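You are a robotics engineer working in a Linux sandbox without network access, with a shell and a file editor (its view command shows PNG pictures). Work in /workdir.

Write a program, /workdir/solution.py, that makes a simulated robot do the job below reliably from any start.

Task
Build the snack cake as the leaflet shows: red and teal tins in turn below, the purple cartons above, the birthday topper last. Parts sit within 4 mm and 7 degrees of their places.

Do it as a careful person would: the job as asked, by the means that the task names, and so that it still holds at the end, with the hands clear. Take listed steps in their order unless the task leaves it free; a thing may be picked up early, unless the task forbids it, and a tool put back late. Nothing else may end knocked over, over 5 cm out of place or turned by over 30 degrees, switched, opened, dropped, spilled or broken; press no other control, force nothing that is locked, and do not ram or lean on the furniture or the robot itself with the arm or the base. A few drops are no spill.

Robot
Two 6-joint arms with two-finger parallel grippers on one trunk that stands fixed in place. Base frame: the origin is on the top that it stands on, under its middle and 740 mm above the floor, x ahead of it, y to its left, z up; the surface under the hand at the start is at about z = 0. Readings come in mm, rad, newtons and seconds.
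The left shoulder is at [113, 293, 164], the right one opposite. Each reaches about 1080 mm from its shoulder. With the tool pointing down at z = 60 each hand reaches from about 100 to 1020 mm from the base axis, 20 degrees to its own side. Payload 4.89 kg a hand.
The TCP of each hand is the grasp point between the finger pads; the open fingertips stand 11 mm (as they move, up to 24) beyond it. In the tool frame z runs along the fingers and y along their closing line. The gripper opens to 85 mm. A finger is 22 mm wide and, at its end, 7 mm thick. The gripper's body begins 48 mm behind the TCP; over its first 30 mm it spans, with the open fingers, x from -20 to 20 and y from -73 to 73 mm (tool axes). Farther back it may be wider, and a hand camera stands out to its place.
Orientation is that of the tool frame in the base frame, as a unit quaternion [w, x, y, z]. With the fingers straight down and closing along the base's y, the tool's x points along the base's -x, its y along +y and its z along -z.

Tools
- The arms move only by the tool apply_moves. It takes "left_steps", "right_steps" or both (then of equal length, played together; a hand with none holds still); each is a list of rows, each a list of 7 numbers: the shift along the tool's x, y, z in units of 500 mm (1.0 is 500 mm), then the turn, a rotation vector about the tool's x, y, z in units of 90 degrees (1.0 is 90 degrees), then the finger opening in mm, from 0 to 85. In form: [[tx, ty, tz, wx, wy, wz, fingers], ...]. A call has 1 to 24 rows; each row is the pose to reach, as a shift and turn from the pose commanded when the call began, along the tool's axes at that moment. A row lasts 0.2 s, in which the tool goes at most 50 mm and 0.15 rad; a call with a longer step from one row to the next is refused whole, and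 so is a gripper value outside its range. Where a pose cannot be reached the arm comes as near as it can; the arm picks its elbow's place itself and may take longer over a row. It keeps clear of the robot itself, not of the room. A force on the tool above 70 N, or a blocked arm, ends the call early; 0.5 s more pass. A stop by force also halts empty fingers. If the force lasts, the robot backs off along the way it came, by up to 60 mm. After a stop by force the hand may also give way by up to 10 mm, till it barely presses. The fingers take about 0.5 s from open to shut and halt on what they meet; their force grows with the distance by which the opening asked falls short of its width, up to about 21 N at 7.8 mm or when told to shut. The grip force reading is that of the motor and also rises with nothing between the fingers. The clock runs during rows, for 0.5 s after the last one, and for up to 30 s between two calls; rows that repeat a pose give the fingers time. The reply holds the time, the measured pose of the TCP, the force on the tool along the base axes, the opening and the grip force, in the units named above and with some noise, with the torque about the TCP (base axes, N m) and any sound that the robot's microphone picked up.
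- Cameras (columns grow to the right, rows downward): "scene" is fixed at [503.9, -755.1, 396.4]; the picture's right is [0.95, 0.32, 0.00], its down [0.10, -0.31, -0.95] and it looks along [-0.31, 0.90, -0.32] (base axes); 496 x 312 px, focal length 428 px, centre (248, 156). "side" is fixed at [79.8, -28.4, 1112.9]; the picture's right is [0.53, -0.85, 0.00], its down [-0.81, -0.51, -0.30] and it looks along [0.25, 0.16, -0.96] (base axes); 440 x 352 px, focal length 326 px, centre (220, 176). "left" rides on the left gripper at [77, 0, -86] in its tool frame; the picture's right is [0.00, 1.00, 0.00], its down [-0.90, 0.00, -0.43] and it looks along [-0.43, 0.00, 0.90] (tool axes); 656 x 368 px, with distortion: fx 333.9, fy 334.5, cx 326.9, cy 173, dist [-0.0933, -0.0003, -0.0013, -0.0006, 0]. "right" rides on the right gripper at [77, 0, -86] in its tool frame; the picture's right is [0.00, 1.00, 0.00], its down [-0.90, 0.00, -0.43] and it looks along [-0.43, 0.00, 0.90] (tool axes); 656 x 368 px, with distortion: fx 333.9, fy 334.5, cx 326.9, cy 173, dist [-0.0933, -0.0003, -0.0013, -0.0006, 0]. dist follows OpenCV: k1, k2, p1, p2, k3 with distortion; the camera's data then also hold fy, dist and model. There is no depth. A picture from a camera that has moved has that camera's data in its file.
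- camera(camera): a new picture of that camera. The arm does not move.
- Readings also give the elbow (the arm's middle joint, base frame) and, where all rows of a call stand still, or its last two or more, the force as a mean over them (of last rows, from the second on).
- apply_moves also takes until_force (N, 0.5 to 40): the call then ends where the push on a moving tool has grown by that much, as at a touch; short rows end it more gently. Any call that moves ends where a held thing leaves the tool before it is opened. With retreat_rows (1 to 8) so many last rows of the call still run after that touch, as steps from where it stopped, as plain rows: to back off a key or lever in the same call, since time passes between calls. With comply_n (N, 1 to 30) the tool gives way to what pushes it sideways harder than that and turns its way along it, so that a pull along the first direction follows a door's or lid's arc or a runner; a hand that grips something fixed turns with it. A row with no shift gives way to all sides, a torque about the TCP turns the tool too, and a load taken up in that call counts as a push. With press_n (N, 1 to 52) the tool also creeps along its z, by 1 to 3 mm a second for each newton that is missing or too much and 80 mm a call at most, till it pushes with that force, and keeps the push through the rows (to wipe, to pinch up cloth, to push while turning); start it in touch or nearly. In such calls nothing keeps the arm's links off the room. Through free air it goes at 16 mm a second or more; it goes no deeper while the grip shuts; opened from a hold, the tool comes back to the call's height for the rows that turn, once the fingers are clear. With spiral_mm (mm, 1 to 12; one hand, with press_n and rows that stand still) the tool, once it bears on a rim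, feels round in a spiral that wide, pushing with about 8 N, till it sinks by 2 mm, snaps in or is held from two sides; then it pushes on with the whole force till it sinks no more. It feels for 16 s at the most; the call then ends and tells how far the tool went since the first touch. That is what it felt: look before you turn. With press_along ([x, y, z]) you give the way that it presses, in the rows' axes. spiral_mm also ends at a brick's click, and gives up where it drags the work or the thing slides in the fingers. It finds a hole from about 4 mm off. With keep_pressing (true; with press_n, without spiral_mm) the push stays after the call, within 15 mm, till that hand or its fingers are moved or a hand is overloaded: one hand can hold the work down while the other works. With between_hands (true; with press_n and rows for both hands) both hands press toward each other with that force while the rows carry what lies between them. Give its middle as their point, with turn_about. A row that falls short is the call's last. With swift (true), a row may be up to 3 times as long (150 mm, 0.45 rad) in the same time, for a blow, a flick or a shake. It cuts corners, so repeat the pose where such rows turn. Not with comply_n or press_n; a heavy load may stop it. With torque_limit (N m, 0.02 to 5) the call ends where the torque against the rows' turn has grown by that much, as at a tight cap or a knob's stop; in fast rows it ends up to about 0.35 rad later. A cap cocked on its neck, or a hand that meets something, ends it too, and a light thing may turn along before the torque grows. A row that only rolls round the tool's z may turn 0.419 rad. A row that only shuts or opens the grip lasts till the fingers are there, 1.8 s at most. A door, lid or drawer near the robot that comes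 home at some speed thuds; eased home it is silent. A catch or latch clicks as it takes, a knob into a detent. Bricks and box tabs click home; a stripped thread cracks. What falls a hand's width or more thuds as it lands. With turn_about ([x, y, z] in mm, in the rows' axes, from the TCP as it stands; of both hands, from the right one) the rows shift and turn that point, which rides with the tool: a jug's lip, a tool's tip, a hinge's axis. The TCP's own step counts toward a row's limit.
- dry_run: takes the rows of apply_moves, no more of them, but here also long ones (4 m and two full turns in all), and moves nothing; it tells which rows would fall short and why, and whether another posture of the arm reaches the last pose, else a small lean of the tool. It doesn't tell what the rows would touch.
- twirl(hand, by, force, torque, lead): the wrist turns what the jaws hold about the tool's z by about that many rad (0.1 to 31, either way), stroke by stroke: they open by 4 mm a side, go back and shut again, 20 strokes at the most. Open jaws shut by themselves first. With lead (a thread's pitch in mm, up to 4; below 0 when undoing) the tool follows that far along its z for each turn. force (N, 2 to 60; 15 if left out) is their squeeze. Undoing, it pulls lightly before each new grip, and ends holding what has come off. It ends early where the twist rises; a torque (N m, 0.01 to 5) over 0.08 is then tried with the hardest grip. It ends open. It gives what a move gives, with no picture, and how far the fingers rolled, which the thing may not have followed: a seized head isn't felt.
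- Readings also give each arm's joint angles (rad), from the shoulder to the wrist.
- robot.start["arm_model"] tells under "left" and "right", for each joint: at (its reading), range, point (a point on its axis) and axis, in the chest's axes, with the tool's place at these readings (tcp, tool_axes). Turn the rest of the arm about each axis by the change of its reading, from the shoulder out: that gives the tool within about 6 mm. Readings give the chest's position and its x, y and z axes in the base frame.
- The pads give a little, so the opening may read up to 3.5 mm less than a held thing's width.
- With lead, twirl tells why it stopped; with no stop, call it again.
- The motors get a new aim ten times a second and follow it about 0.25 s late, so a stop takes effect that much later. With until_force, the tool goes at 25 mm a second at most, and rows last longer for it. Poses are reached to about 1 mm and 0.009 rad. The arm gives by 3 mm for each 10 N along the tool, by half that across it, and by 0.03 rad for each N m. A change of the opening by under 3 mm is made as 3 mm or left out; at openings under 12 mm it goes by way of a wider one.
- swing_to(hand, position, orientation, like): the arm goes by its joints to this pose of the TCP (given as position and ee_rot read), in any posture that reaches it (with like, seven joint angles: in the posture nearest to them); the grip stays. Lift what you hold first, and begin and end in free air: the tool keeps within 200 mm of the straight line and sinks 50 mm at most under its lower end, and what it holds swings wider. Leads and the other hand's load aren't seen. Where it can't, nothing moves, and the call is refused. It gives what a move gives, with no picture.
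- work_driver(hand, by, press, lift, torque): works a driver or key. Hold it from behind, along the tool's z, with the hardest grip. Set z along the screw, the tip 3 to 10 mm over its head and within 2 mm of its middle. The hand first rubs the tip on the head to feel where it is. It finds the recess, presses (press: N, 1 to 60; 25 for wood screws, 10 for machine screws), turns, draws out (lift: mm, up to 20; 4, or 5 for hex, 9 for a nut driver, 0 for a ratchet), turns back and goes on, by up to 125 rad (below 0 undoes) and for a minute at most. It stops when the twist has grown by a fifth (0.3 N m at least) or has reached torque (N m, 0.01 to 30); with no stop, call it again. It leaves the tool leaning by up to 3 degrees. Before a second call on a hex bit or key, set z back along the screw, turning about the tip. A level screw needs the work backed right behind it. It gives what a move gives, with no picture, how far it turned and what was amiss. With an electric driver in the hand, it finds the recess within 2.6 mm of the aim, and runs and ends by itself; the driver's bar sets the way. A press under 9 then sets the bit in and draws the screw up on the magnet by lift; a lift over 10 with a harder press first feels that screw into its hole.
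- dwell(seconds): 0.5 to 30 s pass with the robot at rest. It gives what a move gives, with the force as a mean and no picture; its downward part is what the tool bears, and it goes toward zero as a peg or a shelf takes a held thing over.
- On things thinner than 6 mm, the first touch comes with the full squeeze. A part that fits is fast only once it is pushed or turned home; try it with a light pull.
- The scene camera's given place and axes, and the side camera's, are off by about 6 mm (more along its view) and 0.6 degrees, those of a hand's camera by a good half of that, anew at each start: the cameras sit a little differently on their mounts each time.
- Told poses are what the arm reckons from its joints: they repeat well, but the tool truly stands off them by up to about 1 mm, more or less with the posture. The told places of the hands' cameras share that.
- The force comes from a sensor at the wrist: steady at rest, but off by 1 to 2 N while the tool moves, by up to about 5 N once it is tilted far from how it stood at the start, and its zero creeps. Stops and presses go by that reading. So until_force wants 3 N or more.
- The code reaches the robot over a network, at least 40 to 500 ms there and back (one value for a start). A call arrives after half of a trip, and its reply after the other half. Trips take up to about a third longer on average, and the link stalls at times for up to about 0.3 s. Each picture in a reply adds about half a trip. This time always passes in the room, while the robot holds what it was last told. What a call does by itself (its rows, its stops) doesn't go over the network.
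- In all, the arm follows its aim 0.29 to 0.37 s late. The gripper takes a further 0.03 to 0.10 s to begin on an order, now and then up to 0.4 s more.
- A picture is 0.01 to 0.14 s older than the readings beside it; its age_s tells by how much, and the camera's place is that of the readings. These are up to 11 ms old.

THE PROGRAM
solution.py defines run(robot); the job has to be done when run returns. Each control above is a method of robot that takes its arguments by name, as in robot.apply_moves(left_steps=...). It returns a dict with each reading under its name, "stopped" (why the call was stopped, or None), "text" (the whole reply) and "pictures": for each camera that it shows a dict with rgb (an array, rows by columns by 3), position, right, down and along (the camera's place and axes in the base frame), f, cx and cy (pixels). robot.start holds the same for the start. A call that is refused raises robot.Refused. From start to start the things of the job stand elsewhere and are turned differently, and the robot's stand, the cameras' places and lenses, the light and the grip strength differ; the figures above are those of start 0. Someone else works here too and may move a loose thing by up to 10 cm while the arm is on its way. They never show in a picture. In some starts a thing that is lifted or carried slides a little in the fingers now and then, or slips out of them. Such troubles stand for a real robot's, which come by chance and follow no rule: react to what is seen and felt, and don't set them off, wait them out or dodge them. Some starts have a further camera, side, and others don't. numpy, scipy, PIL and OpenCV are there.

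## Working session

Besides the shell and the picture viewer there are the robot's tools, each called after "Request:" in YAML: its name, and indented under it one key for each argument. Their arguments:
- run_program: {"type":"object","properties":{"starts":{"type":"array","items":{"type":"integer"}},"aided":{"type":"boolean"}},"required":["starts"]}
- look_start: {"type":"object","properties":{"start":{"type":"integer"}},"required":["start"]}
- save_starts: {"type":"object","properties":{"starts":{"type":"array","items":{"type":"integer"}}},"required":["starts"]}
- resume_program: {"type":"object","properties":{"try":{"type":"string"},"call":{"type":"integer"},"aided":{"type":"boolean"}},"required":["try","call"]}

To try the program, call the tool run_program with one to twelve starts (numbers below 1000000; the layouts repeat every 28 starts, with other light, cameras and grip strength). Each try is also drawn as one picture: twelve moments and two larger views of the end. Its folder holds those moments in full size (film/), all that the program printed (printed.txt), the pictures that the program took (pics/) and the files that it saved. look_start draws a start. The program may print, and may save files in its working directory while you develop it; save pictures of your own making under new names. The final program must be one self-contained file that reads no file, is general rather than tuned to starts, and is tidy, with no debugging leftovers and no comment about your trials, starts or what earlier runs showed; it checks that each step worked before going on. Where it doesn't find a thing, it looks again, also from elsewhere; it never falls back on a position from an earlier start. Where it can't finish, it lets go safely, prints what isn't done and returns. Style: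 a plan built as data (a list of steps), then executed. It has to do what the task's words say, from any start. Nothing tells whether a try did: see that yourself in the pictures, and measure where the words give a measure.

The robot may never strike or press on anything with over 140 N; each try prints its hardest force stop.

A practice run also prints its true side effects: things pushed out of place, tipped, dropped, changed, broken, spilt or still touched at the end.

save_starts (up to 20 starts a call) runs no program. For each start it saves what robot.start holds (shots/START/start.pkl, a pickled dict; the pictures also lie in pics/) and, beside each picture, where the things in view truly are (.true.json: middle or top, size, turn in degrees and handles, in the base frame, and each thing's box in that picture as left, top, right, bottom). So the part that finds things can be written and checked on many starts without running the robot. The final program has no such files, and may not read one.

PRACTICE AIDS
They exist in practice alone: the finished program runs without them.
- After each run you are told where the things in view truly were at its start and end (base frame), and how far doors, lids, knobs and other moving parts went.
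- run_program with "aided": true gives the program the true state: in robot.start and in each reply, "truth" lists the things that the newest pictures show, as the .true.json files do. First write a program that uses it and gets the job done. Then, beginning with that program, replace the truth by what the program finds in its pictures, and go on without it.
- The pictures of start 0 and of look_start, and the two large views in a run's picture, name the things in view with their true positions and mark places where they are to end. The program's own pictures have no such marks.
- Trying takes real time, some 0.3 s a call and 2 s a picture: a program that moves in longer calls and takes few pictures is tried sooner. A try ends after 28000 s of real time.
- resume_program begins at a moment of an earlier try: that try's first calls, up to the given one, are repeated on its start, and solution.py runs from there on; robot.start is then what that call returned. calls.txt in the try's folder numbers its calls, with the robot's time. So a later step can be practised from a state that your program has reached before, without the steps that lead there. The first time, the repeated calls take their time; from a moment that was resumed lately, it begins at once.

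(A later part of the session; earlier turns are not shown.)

View /workdir/runs/054_start196/film.png

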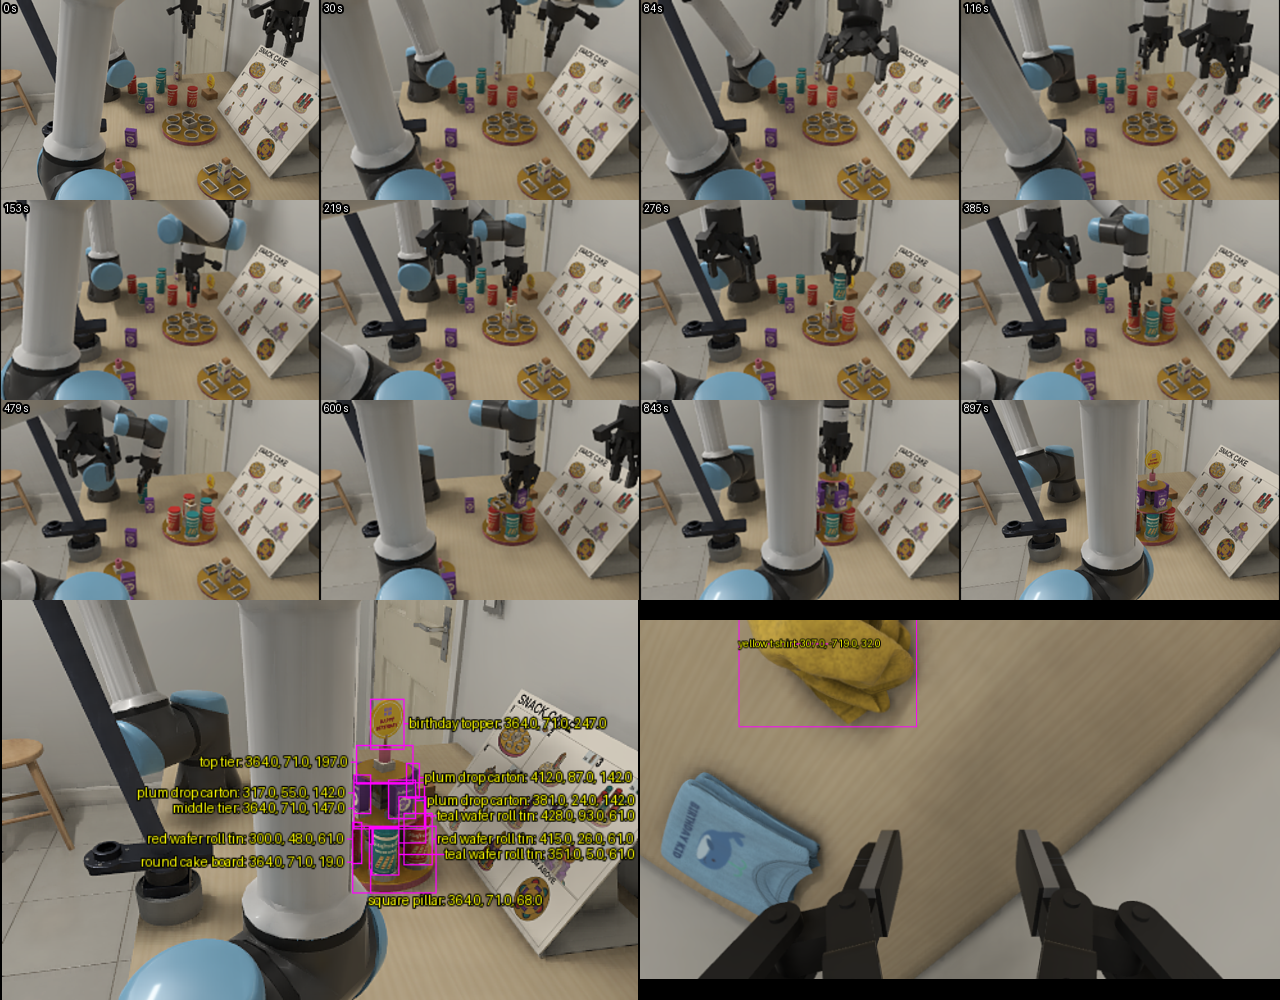

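```bash
cd /workdir && sed -n 520,1080p solution.py
```

```text
        fan = (rays + across * np.array([0, -2.5, -0.7, 0.7, 2.5])[:, None, None]) / far
        solids = own + [s for other in scene if other is not thing for s in other.solids("looks")]
        depth, paint, top = (a.reshape(5, -1) for a in cast(eye, fan.reshape(-1, 3), solids))
        chroma = CHROMA[paint]
        tint = np.c_[chroma[3] - chroma[2], 0 * far]
        faint = norm(tint, axis=1) < 0.2
        tint[faint] = np.outer(top[3] * 0.5 - top[2] * 0.5, (0, 0, 1))[faint]
        plain = (norm(chroma[[1, 4]] - chroma[[2, 3]], axis=2) < 0.15).all(0)
        keep = (depth[0] > far[:, 0] - 1) & plain & tint.any(1)
        return points[keep], across[keep], tint[keep]

    def profiles(self, points, across, tint, reach):
        """How strongly the picture shows each edge at half-pixel offsets within reach."""
        offsets = np.arange(-reach - 3, reach + 3.1, 0.5)
        at = self.pixels(points)
        normal = self.pixels(points + across) - at
        along = normal[:, ::-1] * (-1, 1)
        spots = (at[:, None] + normal[:, None] * offsets[:, None]).astype(np.float32)
        image = self.channels()
        values = sum(cv2.remap(image, spots + (k * along[:, None]).astype(np.float32), None,
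                               cv2.INTER_LINEAR, borderMode=cv2.BORDER_REPLICATE) for k in (-1, 0, 1))
        colour = np.einsum("nkc,nc->nk", values, tint / (tint ** 2).sum(1, keepdims=True))
        slope = ndimage.gaussian_filter1d(colour, 1.6, axis=1, order=1)
        return (8 * slope / (values[..., 2].mean(1, keepdims=True) + 15))[:, 6:-6]


# ---------------------------------------------------------------- fitting shapes to pictures

ON_TABLE = np.array([6, 6, 0.4, 0, 0, 0.2])
ASTRAY = np.array([3, 3, 2, 0.05, 0.05, 0.07])
MOUNT_SLACK = np.array([3, 3, 3, 0.006, 0.006, 0.006])


def leverage(points, across, frame):
    """Pixels that edges move across themselves for a shift and turn along a frame's axes."""
    push = across / (across ** 2).sum(1, keepdims=True)
    return np.c_[push @ frame[:3, :3], np.cross(points - frame[:3, 3], push) @ frame[:3, :3]]


def peaks(profiles, reach):
    """Offset of the best edge in each profile, and whether there is a clear one."""
    offsets = np.linspace(-reach, reach, profiles.shape[1])[1:-1]
    a, b, c = profiles[:, :-2], profiles[:, 1:-1], profiles[:, 2:]
    merit = ((b >= a) & (b >= c) & (b > 0.2)) * b * np.exp(-0.5 * (offsets / reach) ** 2)
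    best = np.arange(len(merit)), merit.argmax(1)
    fine = 0.25 * (a - c)[best] / np.minimum((a - 2 * b + c)[best], -1e-6)
    return offsets[best[1]] + np.clip(fine, -0.5, 0.5), merit[best] > 0


def voted(profiles, rows, reach):
    """Among many trial moves, the one that lays the most edges on edges of the picture."""
    trials = np.random.default_rng(0).normal(size=(3000, rows.shape[1]))
    trials *= np.linspace(0, 1.3, len(trials))[:, None]
    few = slice(None, None, len(rows) // 400 + 1)
    merit = np.pad(ndimage.gaussian_filter1d(np.clip(profiles[few], 0, 0.6), 2.5), ((0, 0), (1, 1)))
    column = np.clip(2 * (trials @ rows[few].T + reach) + 1.5, 0, merit.shape[1] - 1).astype(int)
    return trials[merit[np.arange(len(merit)), column].mean(1).argmax()]


def fit(things, views, scene, slack=ON_TABLE, frame=None, reach=10, mount_slack=np.zeros(6)):
    """Moves each thing till its edges lie on those in the pictures.

    slack: how far it may be off along and about the axes of frame (default: upright, at the
    thing). With mount_slack, the camera is set right too. Returns the share of the edge points
    that were found in place, and their number.
    """
    frames = [pose(t.pose[:3, 3]) if frame is None else frame for t in things]
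    first, mount = [t.pose for t in things], views[0].camera.mount
    scale = np.r_[np.tile(slack, len(things)), mount_slack]
    move = np.zeros(len(scale))
    for search in (reach, 5, 3, 2):
        rows, profiles = [], []
        for (k, thing), view in itertools.product(enumerate(things), views):
            points, across, tint = view.edges(thing, scene)
            if len(points):
                block = np.zeros((len(points), len(scale)))
                block[:, 6 * k:6 * k + 6] = leverage(points, across, frames[k])
                block[:, -6:] = -leverage(points, across, view.pose)
                rows.append(block * scale)
                profiles.append(view.profiles(points, across, tint, search))
        if not rows:
            return 0.0, 0
        rows, profiles = np.vstack(rows), np.vstack(profiles)
        offsets, found = peaks(profiles, search)
        step = 0 * move
        if search > 5:
            step = voted(profiles, rows, search)
        for _ in range(0 if search > 5 else 6):
            weight = found / (1 + ((offsets - rows @ step) / (0.25 * search)) ** 2)
            step = np.linalg.solve(rows.T * weight @ rows + np.eye(len(move)),
                                   rows.T @ (weight * offsets) - move)
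        move += step
        moves = [nudged(pose(), delta) for delta in (move * scale).reshape(-1, 6)]
        for thing, start, at, by in zip(things, first, frames, moves):
            thing.pose = at @ by @ inverse(at) @ start
        views[0].camera.mount = mount @ moves[-1]
    return float(np.mean(found & (abs(offsets - rows @ step) < 1))), len(rows)


# ---------------------------------------------------------------- finding things in pictures

TABLE_FROM, TABLE_TO = (-30, -560), (670, 1000)
HUES = {"red": (-5, 38, 0.25, 9), "wood": (34, 64, 0.13, 0.5), "gold": (58, 135, 0.15, 9),
        "teal": (-178, -125, 0.2, 9), "purple": (-95, -40, 0.2, 9), "paper": (-160, -70, 0.07, 0.3)}
SIMILAR = {"red": "pink", "gold": "yellow"}
CREDIBLE, CONVINCING = 1.0, 1.35


def table_grid(step):
    x, y = np.meshgrid(*(np.arange(a, b, step) for a, b in zip(TABLE_FROM, TABLE_TO)))
    return np.c_[x.ravel(), y.ravel(), np.zeros(x.size)]


def painted(view, kind):
    """1 where a view shows the colour of a kind's tell, 0 where not, nan where it can't tell."""
    channels = cv2.GaussianBlur(view.channels(), (0, 0), 1)
    tint = channels[..., :2] / (channels[..., 2:] + 5) - CHROMA[0].astype(np.float32)
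    hue, strength = np.degrees(np.arctan2(tint[..., 1], tint[..., 0])), norm(tint, axis=2)
    low, high, least, most = HUES[kind.tell.paint[0]]
    shown = (hue > low) & (hue < high) & (strength > least) & (strength < most)
    glare = ~shown & (view.rgb[..., :2].min(2) > 238)
    return np.where((view.free > 0) & ~glare, shown, np.float32("nan"))


def covered(view, things):
    """The pixels of a view that the things take up."""
    mask = np.zeros_like(view.free)
    for solid in (solid for thing in things for solid in thing.solids("hull")):
        outline = view.pixels(solid.skin())
        outline = outline[outline[:, 0] > -2000]
        if len(outline):
            cv2.fillConvexPoly(mask, cv2.convexHull(outline.astype(np.int32)), 1)
    return cv2.dilate(mask, np.ones((11, 11), np.uint8)) > 0


def likeness(kind, poses, clues):
    """For each pose: how well the colour in the clues fills the tell and ends at its outline.

    clues maps views to what painted gives. Also returns the share of the tell that each shows.
    """
    tell = kind.tell
    step = tell.half.max() / 2.5
    inner = np.vstack([replace(tell, half=share * tell.half).skin(step) for share in (0.4, 0.8)])
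    wider = replace(tell, half=tell.half + np.minimum(tell.half / 2, 25))
    probes = np.vstack([inner, edge_points(wider, tell.frame[:3, 3], step)[0]])
    points = probes @ poses[:, :3, :3].transpose(0, 2, 1) + poses[:, None, :3, 3]
    values = np.array([view.lookup(clue, view.pixels(points)) for view, clue in clues.items()])
    known, values = ~np.isnan(values), np.nan_to_num(values)
    inside, outside = slice(len(inner)), slice(len(inner), None)
    fill = values[..., inside].sum((0, 2)) / (known[..., inside].sum((0, 2)) + 1)
    spill = (values[..., outside].sum((0, 2)) + 1) / (known[..., outside].sum((0, 2)) + 2)
    return fill - spill, known.mean(2)


def places(kind, rest, clues):
    """The poses, resting this way, whose colours fit best, each with a clear view of it."""
    tell, size = kind.tell.moved(rest), kind.tell.half.max()
    spots = table_grid(np.clip(size / 6, 2.5, 12)) + tell.frame[2, 3] * UP
    spots = spots[np.any([view.lookup(ndimage.maximum_filter(clue > 0, int(size / 5) + 1) * view.free,
                                      view.pixels(spots)) for view, clue in clues.items()], 0)]
    turns = [0] if tell.round and lean(tell.frame) < 1 else range(0, 180, 15)
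    if not len(spots):
        return
    turned = [pose(turn=spin("z", a)) @ shifted(rest, -tell.frame[:3, 3]) for a in turns]
    poses, spots = np.tile(turned, (len(spots), 1, 1)), np.repeat(spots, len(turns), 0)
    poses[:, :3, 3] += spots
    batches = [likeness(kind, batch, clues) for batch in np.array_split(poses, len(poses) // 2000 + 1)]
    scores, shares = (np.concatenate(parts, -1) for parts in zip(*batches))
    scores[shares.max(0) < 0.65] = 0
    for _ in range(3):
        best = scores.argmax()
        if scores[best] < 0.25:
            return
        merits = shares[:, best] ** 4 / norm([view.eye for view in clues] - spots[best], axis=1)
        for k in np.argsort(-merits)[:2]:
            if merits[k] > 0.3 * merits.max():
                yield poses[best], list(clues)[k]
        scores[norm(spots - spots[best], axis=1) < size] = 0


def find_leaflet(clues):
    """The leaflet, by the strip of table that its foot covers in every view; or None."""
    x, y = np.meshgrid(np.arange(380, 700, 4.0), np.arange(TABLE_FROM[1], TABLE_TO[1], 4.0))
    spots = np.dstack([x, y, 0 * x])
    shown = np.array([view.lookup(clue, view.pixels(spots)) for view, clue in clues.items()])
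    paper = np.nansum(2 * shown - 1, 0) / (np.isfinite(shown).sum(0) + 0.2)
    offsets = np.dstack(np.meshgrid(np.arange(-64, 65, 4.0), np.arange(-260, 261, 4.0), 0.0))
    best, merit = None, 0.5
    for turn in np.arange(-10, 10.1, 1):
        depth, side, _ = np.moveaxis(offsets @ spin("z", turn), 2, 0)
        near = (abs(depth) < 18) & (abs(side) < 250)
        strip = near * np.where((depth > 0) & (abs(side) < 210), 1.0, -1.0) / near.sum()
        scores = cv2.filter2D(paper.astype(np.float32), -1, strip, borderType=cv2.BORDER_CONSTANT)
        scores[x > 620] = 0
        if scores.max() > merit:
            best = Thing(LEAFLET, pose(spots.reshape(-1, 3)[scores.argmax()], spin("z", turn)))
            merit = scores.max()
    return best


def find(kind, views, scene, fallen):
    """A thing of this kind that the views show besides those of the scene, or None.

    With fallen it may also lie on its side.
    """
    clues = {view: painted(view, kind) for view in views}
    for view, clue in clues.items():
        clue[(clue > 0) & covered(view, scene)] = np.nan
        clue[covered(view, [thing for thing in scene if thing.kind is LEAFLET])] = np.nan
    if kind is LEAFLET:
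        return find_leaflet(clues)
    best, merit = None, CREDIBLE
    for rest in (pose(kind.foot * UP), *kind.rests * fallen):
        if lean(rest) > 1:
            turns = (0, 180) if kind.tell.half.max() > 10 else range(0, 360, 15)
        else:
            turns = range(0, kind.period or 1, 15) if kind.tell.round and not kind.faced else (0,)
        for place, view in places(kind, rest, clues) if merit < CONVINCING else ():
            pivot = pose((place @ kind.tell.frame)[:3, 3])
            for turn in turns:
                thing = Thing(kind, pivot @ pose(turn=spin("z", turn)) @ inverse(pivot) @ place)
                share, count = fit([thing], [view], scene)
                score = share * count / (count + 10) + likeness(kind, thing.pose[None], clues)[0][0]
                if share > 0.35 and score - lean(rest) / 900 > merit:
                    best, merit = thing, score - lean(rest) / 900
    return best


def unexplained(view, kind, scene):
    """What painted gives, without what the things of the scene may have that colour."""
    x, y = np.mgrid[-1.3:1.3:0.008, -0.7:0.7:0.008].reshape(2, -1)
    rays = np.c_[x, y, np.ones(len(x))] @ view.pose[:3, :3].T
    rays /= norm(rays, axis=1, keepdims=True)
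    paint = cast(view.eye, rays, [solid for thing in scene for solid in thing.solids("looks")])[1]
    colour = kind.tell.paint[0]
    same = np.isin(paint, [PAINT_NAMES.index(name) for name in (colour, SIMILAR.get(colour, colour))])
    corner = np.array(view.free.shape[::-1]) - 1
    column, row = np.clip(view.pixels(view.eye + 100 * rays[same]), 0, corner).T
    mask, clue = np.zeros_like(view.free), painted(view, kind)
    mask[row.astype(int), column.astype(int)] = 1
    clue[(clue > 0) & (cv2.dilate(mask, np.ones((9, 9), np.uint8)) > 0)] = np.nan
    return clue


def cores(near, clues):
    """The points about near that show the colour in most views."""
    spots = np.mgrid[-200:201:7, -200:201:7, 8:270:7].reshape(3, -1).T + near * (1, 1, 0)
    votes = sum(view.lookup(cv2.GaussianBlur(np.nan_to_num(clue - 0.4), (0, 0), 4), view.pixels(spots))
                for view, clue in clues.items())
    for _ in range(3):
        if votes.max() > 0.6:
            yield spots[votes.argmax()]
        votes[norm(spots - spots[votes.argmax()], axis=1) < 45] = 0


def find_astray(kind, views, scene, near):
    """A thing of this kind in any pose about near, as when it leans on others; or None."""
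    clues = {view: unexplained(view, kind, scene) for view in views}
    rng, middle, best, merit = np.random.default_rng(0), pose(kind.tell.frame[:3, 3]), None, CREDIBLE
    for core in cores(near, clues):
        poses = np.tile(pose(core), (1500, 1, 1))
        for spread in (8, 1.5, 1, 0.6, 0.4, 0.25):
            poses[:, :3, 3] += rng.normal(size=(1500, 3)) * min(spread, 3) * kind.tell.half.max() / 9
            turns = Rotation.from_rotvec(rng.normal(size=(1500, 3)) * spread / 4)
            poses[:, :3, :3] = turns.as_matrix() @ poses[:, :3, :3]
            order = np.argsort(-likeness(kind, poses @ inverse(middle), clues)[0])
            poses = poses[np.repeat(order[:30], 50)]
        turns = range(0, kind.period or 1, 15) if kind.tell.round else (0, 90)
        for flip, turn in itertools.product((0, 180), turns):
            turned = pose(turn=spin("y", flip) @ spin("z", turn))
            thing = Thing(kind, poses[0] @ turned @ inverse(middle), astray=True)
            for reach in (10, 6):
                centre = pose((thing.pose @ middle)[:3, 3])
                share, count = fit([thing], views, scene, 0.2 * reach * ASTRAY, centre, reach)
            score = share * count / (count + 30) + likeness(kind, thing.pose[None], clues)[0][0]
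            if share > 0.35 and score - lean(thing.pose) / 3000 > merit:
                best, merit = thing, score - lean(thing.pose) / 3000
    return best


def carton_face(view, carton):
    """A carton's broad face that is turned to a view: its pixels, and the area they take up."""
    side = np.sign(carried(inverse(carton.pose), view.eye)[1])
    x, z = np.meshgrid(np.arange(-16, 16.1, 0.5), np.arange(60, 1.9, -0.5))
    pixels = view.pixels(carried(carton.pose, np.dstack([-side * x, side * 9.8 + 0 * x, z])))
    corners = pixels[[0, 0, -1, -1], [0, -1, -1, 0]].astype(np.float32)
    return pixels, cv2.contourArea(corners) * view.lookup(view.free, pixels).all()


def right_way_up(view, carton):
    """By how much better a carton's print fits a view as it is than upside down."""
    pixels, area = carton_face(view, carton)
    if area < 300:
        return 0.0
    x, z = np.meshgrid(np.arange(-14, 14.1, 0.5), np.arange(57, 4.9, -0.5))
    ink = 0.4 * (abs(z - 51.3) < 2.6) + 0.5 * (abs(z - 11.2) < 1.5) + (np.hypot(x, z - 29.3) < 13)
    for across, height in ((-4.6, 34), (4.3, 31.3), (-1.6, 24.3)):
        ink[np.hypot(x - across, z - height) < 4.3] = 0.1
    ink = cv2.GaussianBlur(ink.astype(np.float32), (0, 0), 1.5)
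    face = sampled(view.rgb[..., 1].astype(np.float32), pixels)
    up, down = (cv2.matchTemplate(face, ink[::k, ::k], cv2.TM_CCOEFF_NORMED).max() for k in (1, -1))
    return float(up - down) * (max(up, down) > 0.5)


def is_gone(thing, view, scene):
    """Whether a view plainly shows that a thing is not where it was."""
    clue = painted(view, thing.kind)
    clue[covered(view, [other for other in scene if other is not thing])] = np.nan
    score, share = likeness(thing.kind, thing.pose[None], {view: clue})
    return share.max() > 0.6 and score[0] < 0.2


# ---------------------------------------------------------------- following a part in the fingers

IN_HAND = np.array([3, 0.4, 5, 0.006, 0.1, 0.01])
ALONG_STICK = np.array([0.005, 0.4, 5, 0.006, 1e-4, 0.01])
SLIDES = np.array([(x, 0, z, 0, turn, 0) for x in np.arange(-7.5, 8, 1.5) for z in range(-16, 17, 2)
                   for turn in np.arange(-0.28, 0.3, 0.04)]) / IN_HAND
COARSE, FINE = 2.6, 1.1


def relief(view, blur):
    """The pattern of a picture, freed from light and shade."""
    free = view.free.astype(np.float32)
    image = cv2.transform(np.log(view.rgb + np.float32(12)), CHANNELS) * free[..., None]
    fine, coarse = (cv2.GaussianBlur(image, (0, 0), size)
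                    / (cv2.GaussianBlur(free, (0, 0), size)[..., None] + 1e-3)
                    for size in (blur, 2.5 * blur))
    return np.tanh(12 * (fine - coarse)) * free[..., None]


def sampled(image, pixels):
    """Values of an image between its pixels, for rows of places."""
    return cv2.remap(image, pixels.astype(np.float32), None, cv2.INTER_LINEAR)


def agreement(values, pattern):
    return (values * pattern).sum((1, 2)) / np.sqrt((values ** 2).sum((1, 2)) * (pattern ** 2).sum() + 1)


def in_sight(eye, points, scene):
    """Which points have no thing of the scene before or close beside them."""
    solids = [replace(s, half=s.half + 1.5) for thing in scene for s in thing.solids("hull")]
    far = norm(points - eye, axis=1)
    return cast(eye, (points - eye) / far[:, None], solids)[0] > far


def by_its_tip(view, topper):
    """A held topper's pose, turned about its disc so that its stick ends where the view shows it."""
    heights, across = np.arange(14, -18, -0.25), np.arange(-1.5, 1.6, 0.5)
    strip = view.pixels(carried(topper, np.array([[(0, y, z) for y in across] for z in heights])))
    colours = sampled(np.log(view.rgb + np.float32(12)), strip)
    steps = norm(ndimage.gaussian_filter1d(colours, 3, axis=0, order=1), axis=(1, 2))
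    ends = heights[steps > max(0.035, 2.5 * np.median(steps[:24]))]
    if not len(ends) or ends[0] > 8:
        return topper
    x, _, z = carried(inverse(topper), view.eye)
    aside = (ends[0] + 0.2) * x / (z - ends[0])
    hub = pose(TOPPER_DISC[:3, 3])
    return topper @ hub @ pose(turn=spin("y", math.degrees(aside / hub[2, 3]))) @ inverse(hub)


class Portrait:
    """How a part looked as it was gripped; by this its slides in the fingers are measured.

    The columns of slack are the ways in which it may slide. The topper shows only its rim,
    which tells no more than how far it has slid along its stick.
    """

    def __init__(self, view, thing, scene):
        tool = inverse(thing.pose) @ view.tool
        self.blind, self.doubt = is_blind(thing.kind, tool), 0.8 if is_plain(thing.kind, tool) else 0.25
        self.slack = np.diag(IN_HAND)
        if thing.kind is TOPPER:
            self.slack = np.kron(np.eye(2), tool[:3, :3].T) * ALONG_STICK
        x, y = np.mgrid[-1:1:0.004, -0.5:0.6:0.004].reshape(2, -1)
        rays = np.c_[x, y, np.ones(len(x))] @ view.pose[:3, :3].T
        rays /= norm(rays, axis=1, keepdims=True)
        depth = cast(view.eye, rays, thing.solids("looks"))[0]
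        points = view.eye + (rays * depth[:, None])[depth < np.inf]
        points = points[view.lookup(view.free, view.pixels(points)) > 0]
        points = points[in_sight(view.eye, points, scene)]
        points = points[::len(points) // 30000 + 1]
        self.patterns = {blur: sampled(relief(view, blur), view.pixels(points)[None])[0]
                         for blur in (COARSE, FINE)}
        vivid = np.argsort(-norm(self.patterns[FINE], axis=1))[:np.clip(len(points) // 2, 600, 3000)]
        self.points = carried(inverse(thing.pose), points[vivid])
        self.patterns = {blur: pattern[vivid] for blur, pattern in self.patterns.items()}

    def match(self, view, grip, scene):
        """The part's pose in the tool's frame now, and from 0 to 1 how well the picture agrees."""
        seen = in_sight(view.eye, carried(view.tool @ grip, self.points), scene)
        if self.blind or seen.sum() < 150:
            return grip, float(self.blind)
        points = carried(grip, self.points[seen])
        images = {blur: relief(view, blur) for blur in self.patterns}
        patterns = {blur: pattern[seen] for blur, pattern in self.patterns.items()}

        def shown(blur, moves, few=slice(None)):
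            moves = moves @ self.slack.T
            turns = Rotation.from_rotvec(moves[:, 3:]).as_matrix().transpose(0, 2, 1)
            moved = carried(view.tool, points[few] @ turns + moves[:, None, :3])
            return sampled(images[blur], view.pixels(moved))

        def refined(move):
            probes = np.vstack([np.zeros(6), np.diag([0.07, 0.5, 0.06, 0.5, 0.03, 0.6])])
            for blur in (COARSE,) * 5 * bool(move.any()) + (FINE,) * 6:
                here, *near = shown(blur, move + probes).reshape(7, -1)
                rows, misfit = (near - here).T / probes.sum(0), patterns[blur].ravel() - here
                weight = 0.5 / (1 + (misfit / 0.3) ** 2)
                move = move + np.linalg.solve(rows.T * weight @ rows + np.eye(6),
                                              rows.T @ (weight * misfit) - move)
            return move

        few = slice(None, None, len(points) // 500 + 1)
        votes = agreement(shown(COARSE, SLIDES, few), patterns[COARSE][few])
        still = np.zeros(6)
        moves = np.array([still, *map(refined, (still, *SLIDES[np.argsort(-votes)[:3]]))])
        scores = agreement(shown(FINE, moves), patterns[FINE])
        best = np.argmin((1.05 - scores) * (1 + self.doubt * np.minimum(norm(moves, axis=1), 1) ** 0.5))
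        return nudged(pose(), self.slack @ moves[best]) @ grip, float(scores[best])


# ---------------------------------------------------------------- moving the arms

ROOM_FROM, ROOM_TO = np.array([-480, -720, -99]), np.array([672, 1100, 690])
TRAVEL_ROOM, SNUG_ROOM, NO_POSTURE = 14.0, 2.0, -999.0
LIMB_ROOM, SELF_ROOM = np.array([2.0, 4, 10, 10]), 12.0
FIRM_SQUEEZE, SPARE_OPENING = 8.0, 14.0
FELT, RECOGNISED = 0.45, 0.27
CARRYING_PACE = 24.0
JOINT_WEIGHTS = np.array([50, 40, 30, 20, 20, 8])
AIM_GRAIN = np.array([0.6, 0.6, 0.6, 0.005, 0.005, 0.005])


class Trouble(Exception):
    """Something did not go as it should; the message says what."""


def nearest(solids, centres, radii, cap=40.0):
    """Distance, up to cap, of spheres (n, m, 3) with radii (m) from the nearest solid."""
    points, radii = centres.reshape(-1, 3), np.tile(radii, len(centres))
    gaps = np.full(len(points), cap, float)
    for solid in solids:
        extent = abs(solid.frame[:3, :3]) @ solid.half + cap
        near = np.flatnonzero(abs(points[:, 2] - solid.frame[2, 3]) < extent[2] + radii)
        near = near[(abs(points[near, :2] - solid.frame[:2, 3]) - extent[:2]).max(1) < radii[near]]
        gaps[near] = np.minimum(gaps[near], solid.distance(points[near]) - radii[near])
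    return gaps.reshape(centres.shape[:2])


def passable(margins, room):
    """How many postures in a row can be passed; a margin that begins too small has to grow."""
    needed = np.minimum((room, room, 0, 0), margins[:1] - 1 + np.arange(len(margins))[:, None])
    blocked = ((margins < needed) | (margins == NO_POSTURE)).any(1)
    return blocked.argmax() if blocked.any() else len(margins)


def stretch(start, goal):
    """Close-set postures on the joints' straight way from start to goal."""
    return np.linspace(start, goal, int(abs(goal - start) @ JOINT_WEIGHTS) + 2)


def rod(a, b, radius):
    x, y, z = b - a
    turn = Rotation.from_euler("ZY", (math.atan2(y, x), math.atan2(math.hypot(x, y), z)))
    return drum(2 * radius, -radius, norm(b - a) + radius, at=pose(a, turn.as_matrix()))


class Arm:
    """One arm with its hand and camera. While it carries load, grip is the load's pose in it."""

    def __init__(self, cell, side):
        self.cell, self.side = cell, side
        self.linkage = Linkage(cell.reading["arm_model"][side], cell.reading["chest position"])
        self.camera, self.misses = Camera(), []
        self.aim, self.opening, self.span = self.pose, WIDE_OPEN, WIDE_OPEN
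        self.load = self.grip = self.portrait = None
        self.tracked = False

    def read(self, name):
        return np.array(self.cell.reading[f"{self.side}_{name}"], float)

    @property
    def pose(self):
        turn = Rotation.from_quat(np.roll(self.read("ee_rot"), -1))
        return pose(self.read("position"), turn.as_matrix())

    @property
    def joints(self):
        return np.delete(self.read("joint angles"), 2)

    @property
    def gap(self):
        return float(np.clip(self.read("finger_gap"), 0, WIDE_OPEN))

    @property
    def other(self):
        return next(arm for arm in self.cell.arms if arm.side != self.side)

    def solids(self, q):
        tools, rods = self.linkage.layout(q)
        return ([rod(*ends, radius + SELF_ROOM) for ends, radius in zip(rods[0], ROD_RADII)]
                + [box(190, 180, -150, 35, at=tools[0] @ pose((20, 0, 0)))])

    def beads(self, q, gap, cargo=None):
        """Centres (n, m, 3), radii and limbs of spheres that cover the arm, its hand and cargo."""
        tools, rods = self.linkage.layout(q)
        centres, radii, limb = rod_beads(rods)
        hand = hand_beads(gap)
        if cargo is not None:
            hand = np.vstack([hand, np.c_[cargo, np.zeros(len(cargo))]])
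        placed = hand[:, :3] @ tools[:, :3, :3].transpose(0, 2, 1) + tools[:, None, :3, 3]
        return np.hstack([centres, placed]), np.r_[radii, hand[:, 3]], np.r_[limb, [HAND] * len(hand)]

    def margins(self, q, gap=None, cargo=None, ignore=None, alone=False, floor=0.0):
        """For each posture, four measures of room.

        They are: from the hand with its cargo points to the things, and to the floor; what the
        links have to spare from the things, and the whole arm from the robot and the walls.
        With alone, the other arm is taken to have made way.
        """
        result, real = np.full((len(q), 4), NO_POSTURE), ~np.isnan(q).any(1)
        if not real.any():
            return result
        rods = self.linkage.layout(q[real])[1]
        centres, radii, limb = self.beads(q[real], self.span if gap is None else gap, cargo)
        gaps = nearest(self.cell.obstacles(ignore, self.load), centres, radii)
        heights, hand = centres[..., 2] - radii, limb == HAND
        links = np.minimum(gaps, heights)[:, ~hand] - LIMB_ROOM[limb[~hand]]
        spare = [np.minimum(centres - self.cell.room_from(), ROOM_TO - centres).min(2) - radii]
        other = self.other.linkage.foot + ([] if alone else self.other.solids(self.other.joints))
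        for body, first in ((self.cell.fixtures + other, UPPER), (self.linkage.foot, WRIST)):
            far = limb >= first
            spare.append(nearest(body, centres[:, far], radii[far]) - SELF_ROOM)
        for k in np.flatnonzero(ROD_LIMBS < WRIST):
            far = limb >= max(ROD_LIMBS[k] + 2, WRIST)
            apart = rod_distance(centres[:, far], rods[:, k, 0], rods[:, k, 1])
            spare.append(apart - radii[far] - ROD_RADII[k] - SELF_ROOM)
        result[real] = np.c_[gaps[:, hand].min(1), heights[:, hand].min(1) - floor,
                             links.min(1), np.hstack(spare).min(1)]
        return result

    def room(self, q, *details, **named):
        """The hand's room in each posture; negative where the rest of the arm has none."""
        hand, rest = self.margins(q, *details, **named).reshape(-1, 2, 2).min(2).T
        return np.where(rest < 0, rest, hand)

    def cargo(self):
        if self.load is None:
            return None
        return carried(self.grip, np.vstack([s.skin() for s in self.load.kind.hull]))

    def travel_room(self, q):
        """The room for travelling, which is done above anything that may stand on the table."""
        return self.room(q, cargo=self.cargo(), floor=self.cell.clutter_height())

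    def advance(self, start, goal):
        """The postures on the joints' straight way from start to goal, as far as it is free."""
        q = stretch(start, goal)
        margins = self.margins(q, cargo=self.cargo(), floor=self.cell.clutter_height())
```

```bash
cd /workdir && cat > dev/m054.py <<'EOF'
import numpy as np
# true end poses reported for run 054: board, pillar, tins (colour,x,y), middle, cartons, top, topper
D = {
187: ((373,-11,88),(373,-11,89),[('r',371,-79),('t',313,-44),('r',433,20),('t',375,56),('r',316,24),('t',430,-47)],(373,-11,-92),[(371,-61,178),(374,38,-1),(423,-13,-91),(323,-10,88)],(373,-11,178),(372,-11,-91)),
188: ((339,-2,-89),(339,-2,1),[('r',280,31),('t',397,-36),('r',397,32),('t',281,-37),('r',339,-70),('t',337,65)],(339,-2,91),[(339,48,1),(340,-52,0),(389,-1,-89),(290,-2,-89)],(339,-2,-89),(339,-2,-89)),
189: ((357,67,-85),(357,67,95),[('r',363,-2),('t',418,38),('r',296,95),('t',351,134),('r',413,105),('t',302,27)],(357,67,-86),[(407,70,94),(361,17,4),(354,116,-176),(308,63,94)],(357,67,-86),(356,68,-86)),
190: ((355,112,-89),(355,112,-178),[('r',357,44),('t',415,80),('r',413,147),('t',354,180),('r',295,145),('t',298,76)],(355,112,-88),[(357,62,-178),(353,162,-178),(404,113,-88),(305,111,92)],(355,112,-178),(356,111,-87)),
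191: ((336,0,-90),(336,-1,0),[('r',336,-68),('t',394,-34),('r',394,33),('t',277,-34),('r',277,33),('t',336,67)],(335,-1,0),[(285,0,-91),(335,-51,-180),(336,49,-1),(385,-1,-90)],(335,-1,180),(336,-1,-90)),
192: ((253,45,-91),(253,45,-91),[('r',195,80),('t',254,113),('r',252,-22),('t',312,10),('r',313,77),('t',194,12)],(253,45,-91),[(254,95,-1),(303,44,-92),(203,46,-90),(253,-4,-1)],(254,45,-1),(254,45,-91)),
193: ((350,2,-93),(350,2,177),[('r',347,-66),('t',407,-36),('r',293,39),('t',290,-29),('r',411,32),('t',354,69)],(350,2,88),[(352,52,-3),(400,0,-92),(348,-48,-3),(300,3,89)],(351,2,-3),(350,1,-93)),
194: ((313,-7,-87),(313,-7,94),[('r',253,23),('t',309,60),('r',369,30),('t',257,-45),('r',317,-74),('t',374,-37)],(313,-8,-87),[(263,-10,93),(310,42,4),(316,-58,-177),(363,-4,-86)],(313,-8,4),(313,-8,-86)),
195: ((374,25,-97),(373,25,-6),[('r',319,66),('t',382,92),('r',365,-42),('t',427,-15),('r',436,51),('t',312,-2)],(374,25,-96),[(423,20,-96),(369,-24,174),(324,30,85),(379,75,173)],(374,26,-6),(374,26,-95)),
196: ((364,71,19),(364,71,109),[('r',377,137),('t',313,115),('r',300,48),('t',351,5),('r',415,26),('t',428,93)],(364,71,19),[(381,24,-161),(412,87,-72),(349,118,-161),(317,55,-71)],(364,71,-161),(364,71,-160)),
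197: ((373,93,-147),(373,93,34),[('r',316,55),('t',312,123),('r',369,160),('t',377,26),('r',433,63),('t',430,130)],(373,93,34),[(400,52,-146),(344,134,-146),(332,65,124),(414,121,-56)],(373,93,123),(373,93,-146)),
198: ((335,-1,-90),(336,0,-179),[('r',394,33),('t',394,-35),('r',277,33),('t',336,67),('r',336,-68),('t',277,-34)],(336,-1,180),[(385,0,-90),(336,49,0),(286,0,-91),(335,-50,179)],(336,-1,180),(336,-1,-90)),
}
w = lambda a, p: (a + p / 2) % p - p / 2
for s, (b, pil, tins, mid, cart, top, topper) in D.items():
    c, yaw = np.array(b[:2], float), b[2]
    def slot(p, r, step):
        d = np.array(p) - c
        k = round((np.degrees(np.arctan2(d[1], d[0])) - yaw) / step)
        a = np.radians(yaw + k * step)
        return k % (360 // step), np.linalg.norm(d - r * np.array([np.cos(a), np.sin(a)]))
    off = [np.linalg.norm(np.array(p[:2]) - c) for p in (pil, mid, top, topper)]
    ang = [abs(w(p[2] - yaw, 90)) for p in (pil, mid, top)] + [abs(w(topper[2] - yaw, 180))]
    ring = {}
    for col, x, y in tins:
        k, e = slot((x, y), 68, 60); ring[k] = col; off.append(e)
    ks = set()
    for x, y, a in cart:
        k, e = slot((x, y), 50, 90); ks.add(k); off.append(e); ang.append(abs(w(a - (yaw + 90 * k + 90), 180)))
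    print(s, 'worst mm %.1f' % max(off), 'worst deg %.0f' % max(ang), 'tins', ''.join(ring.get(k, '?') for k in range(6)), 'carton seats', len(ks))
EOF
python dev/m054.py; for d in runs/054_*; do cmp -s $d/solution.py solution.py && echo -n "same " || echo -n "DIFF "; done; echo; grep -il "left the tool\|thud" runs/054_*/calls.txt runs/054_*/printed.txt; head -5 runs/054_start187/calls.txt
```

```text
187 worst mm 1.2 worst deg 1 tins trtrtr carton seats 4
188 worst mm 1.8 worst deg 1 tins rtrtrt carton seats 4
189 worst mm 1.6 worst deg 1 tins rtrtrt carton seats 4
190 worst mm 1.6 worst deg 2 tins rtrtrt carton seats 4
191 worst mm 1.4 worst deg 1 tins rtrtrt carton seats 4
192 worst mm 1.3 worst deg 1 tins rtrtrt carton seats 4
193 worst mm 1.6 worst deg 2 tins rtrtrt carton seats 4
194 worst mm 1.4 worst deg 1 tins rtrtrt carton seats 4
195 worst mm 1.6 worst deg 2 tins rtrtrt carton seats 4
196 worst mm 1.3 worst deg 1 tins trtrtr carton seats 4
197 worst mm 2.0 worst deg 1 tins rtrtrt carton seats 4
198 worst mm 1.4 worst deg 1 tins rtrtrt carton seats 4
same same same same same same same same same same same same 
1 4.0 s apply_moves
2 4.6 s camera
3 7.8 s apply_moves
4 8.5 s camera
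5 12.2 s apply_moves
```

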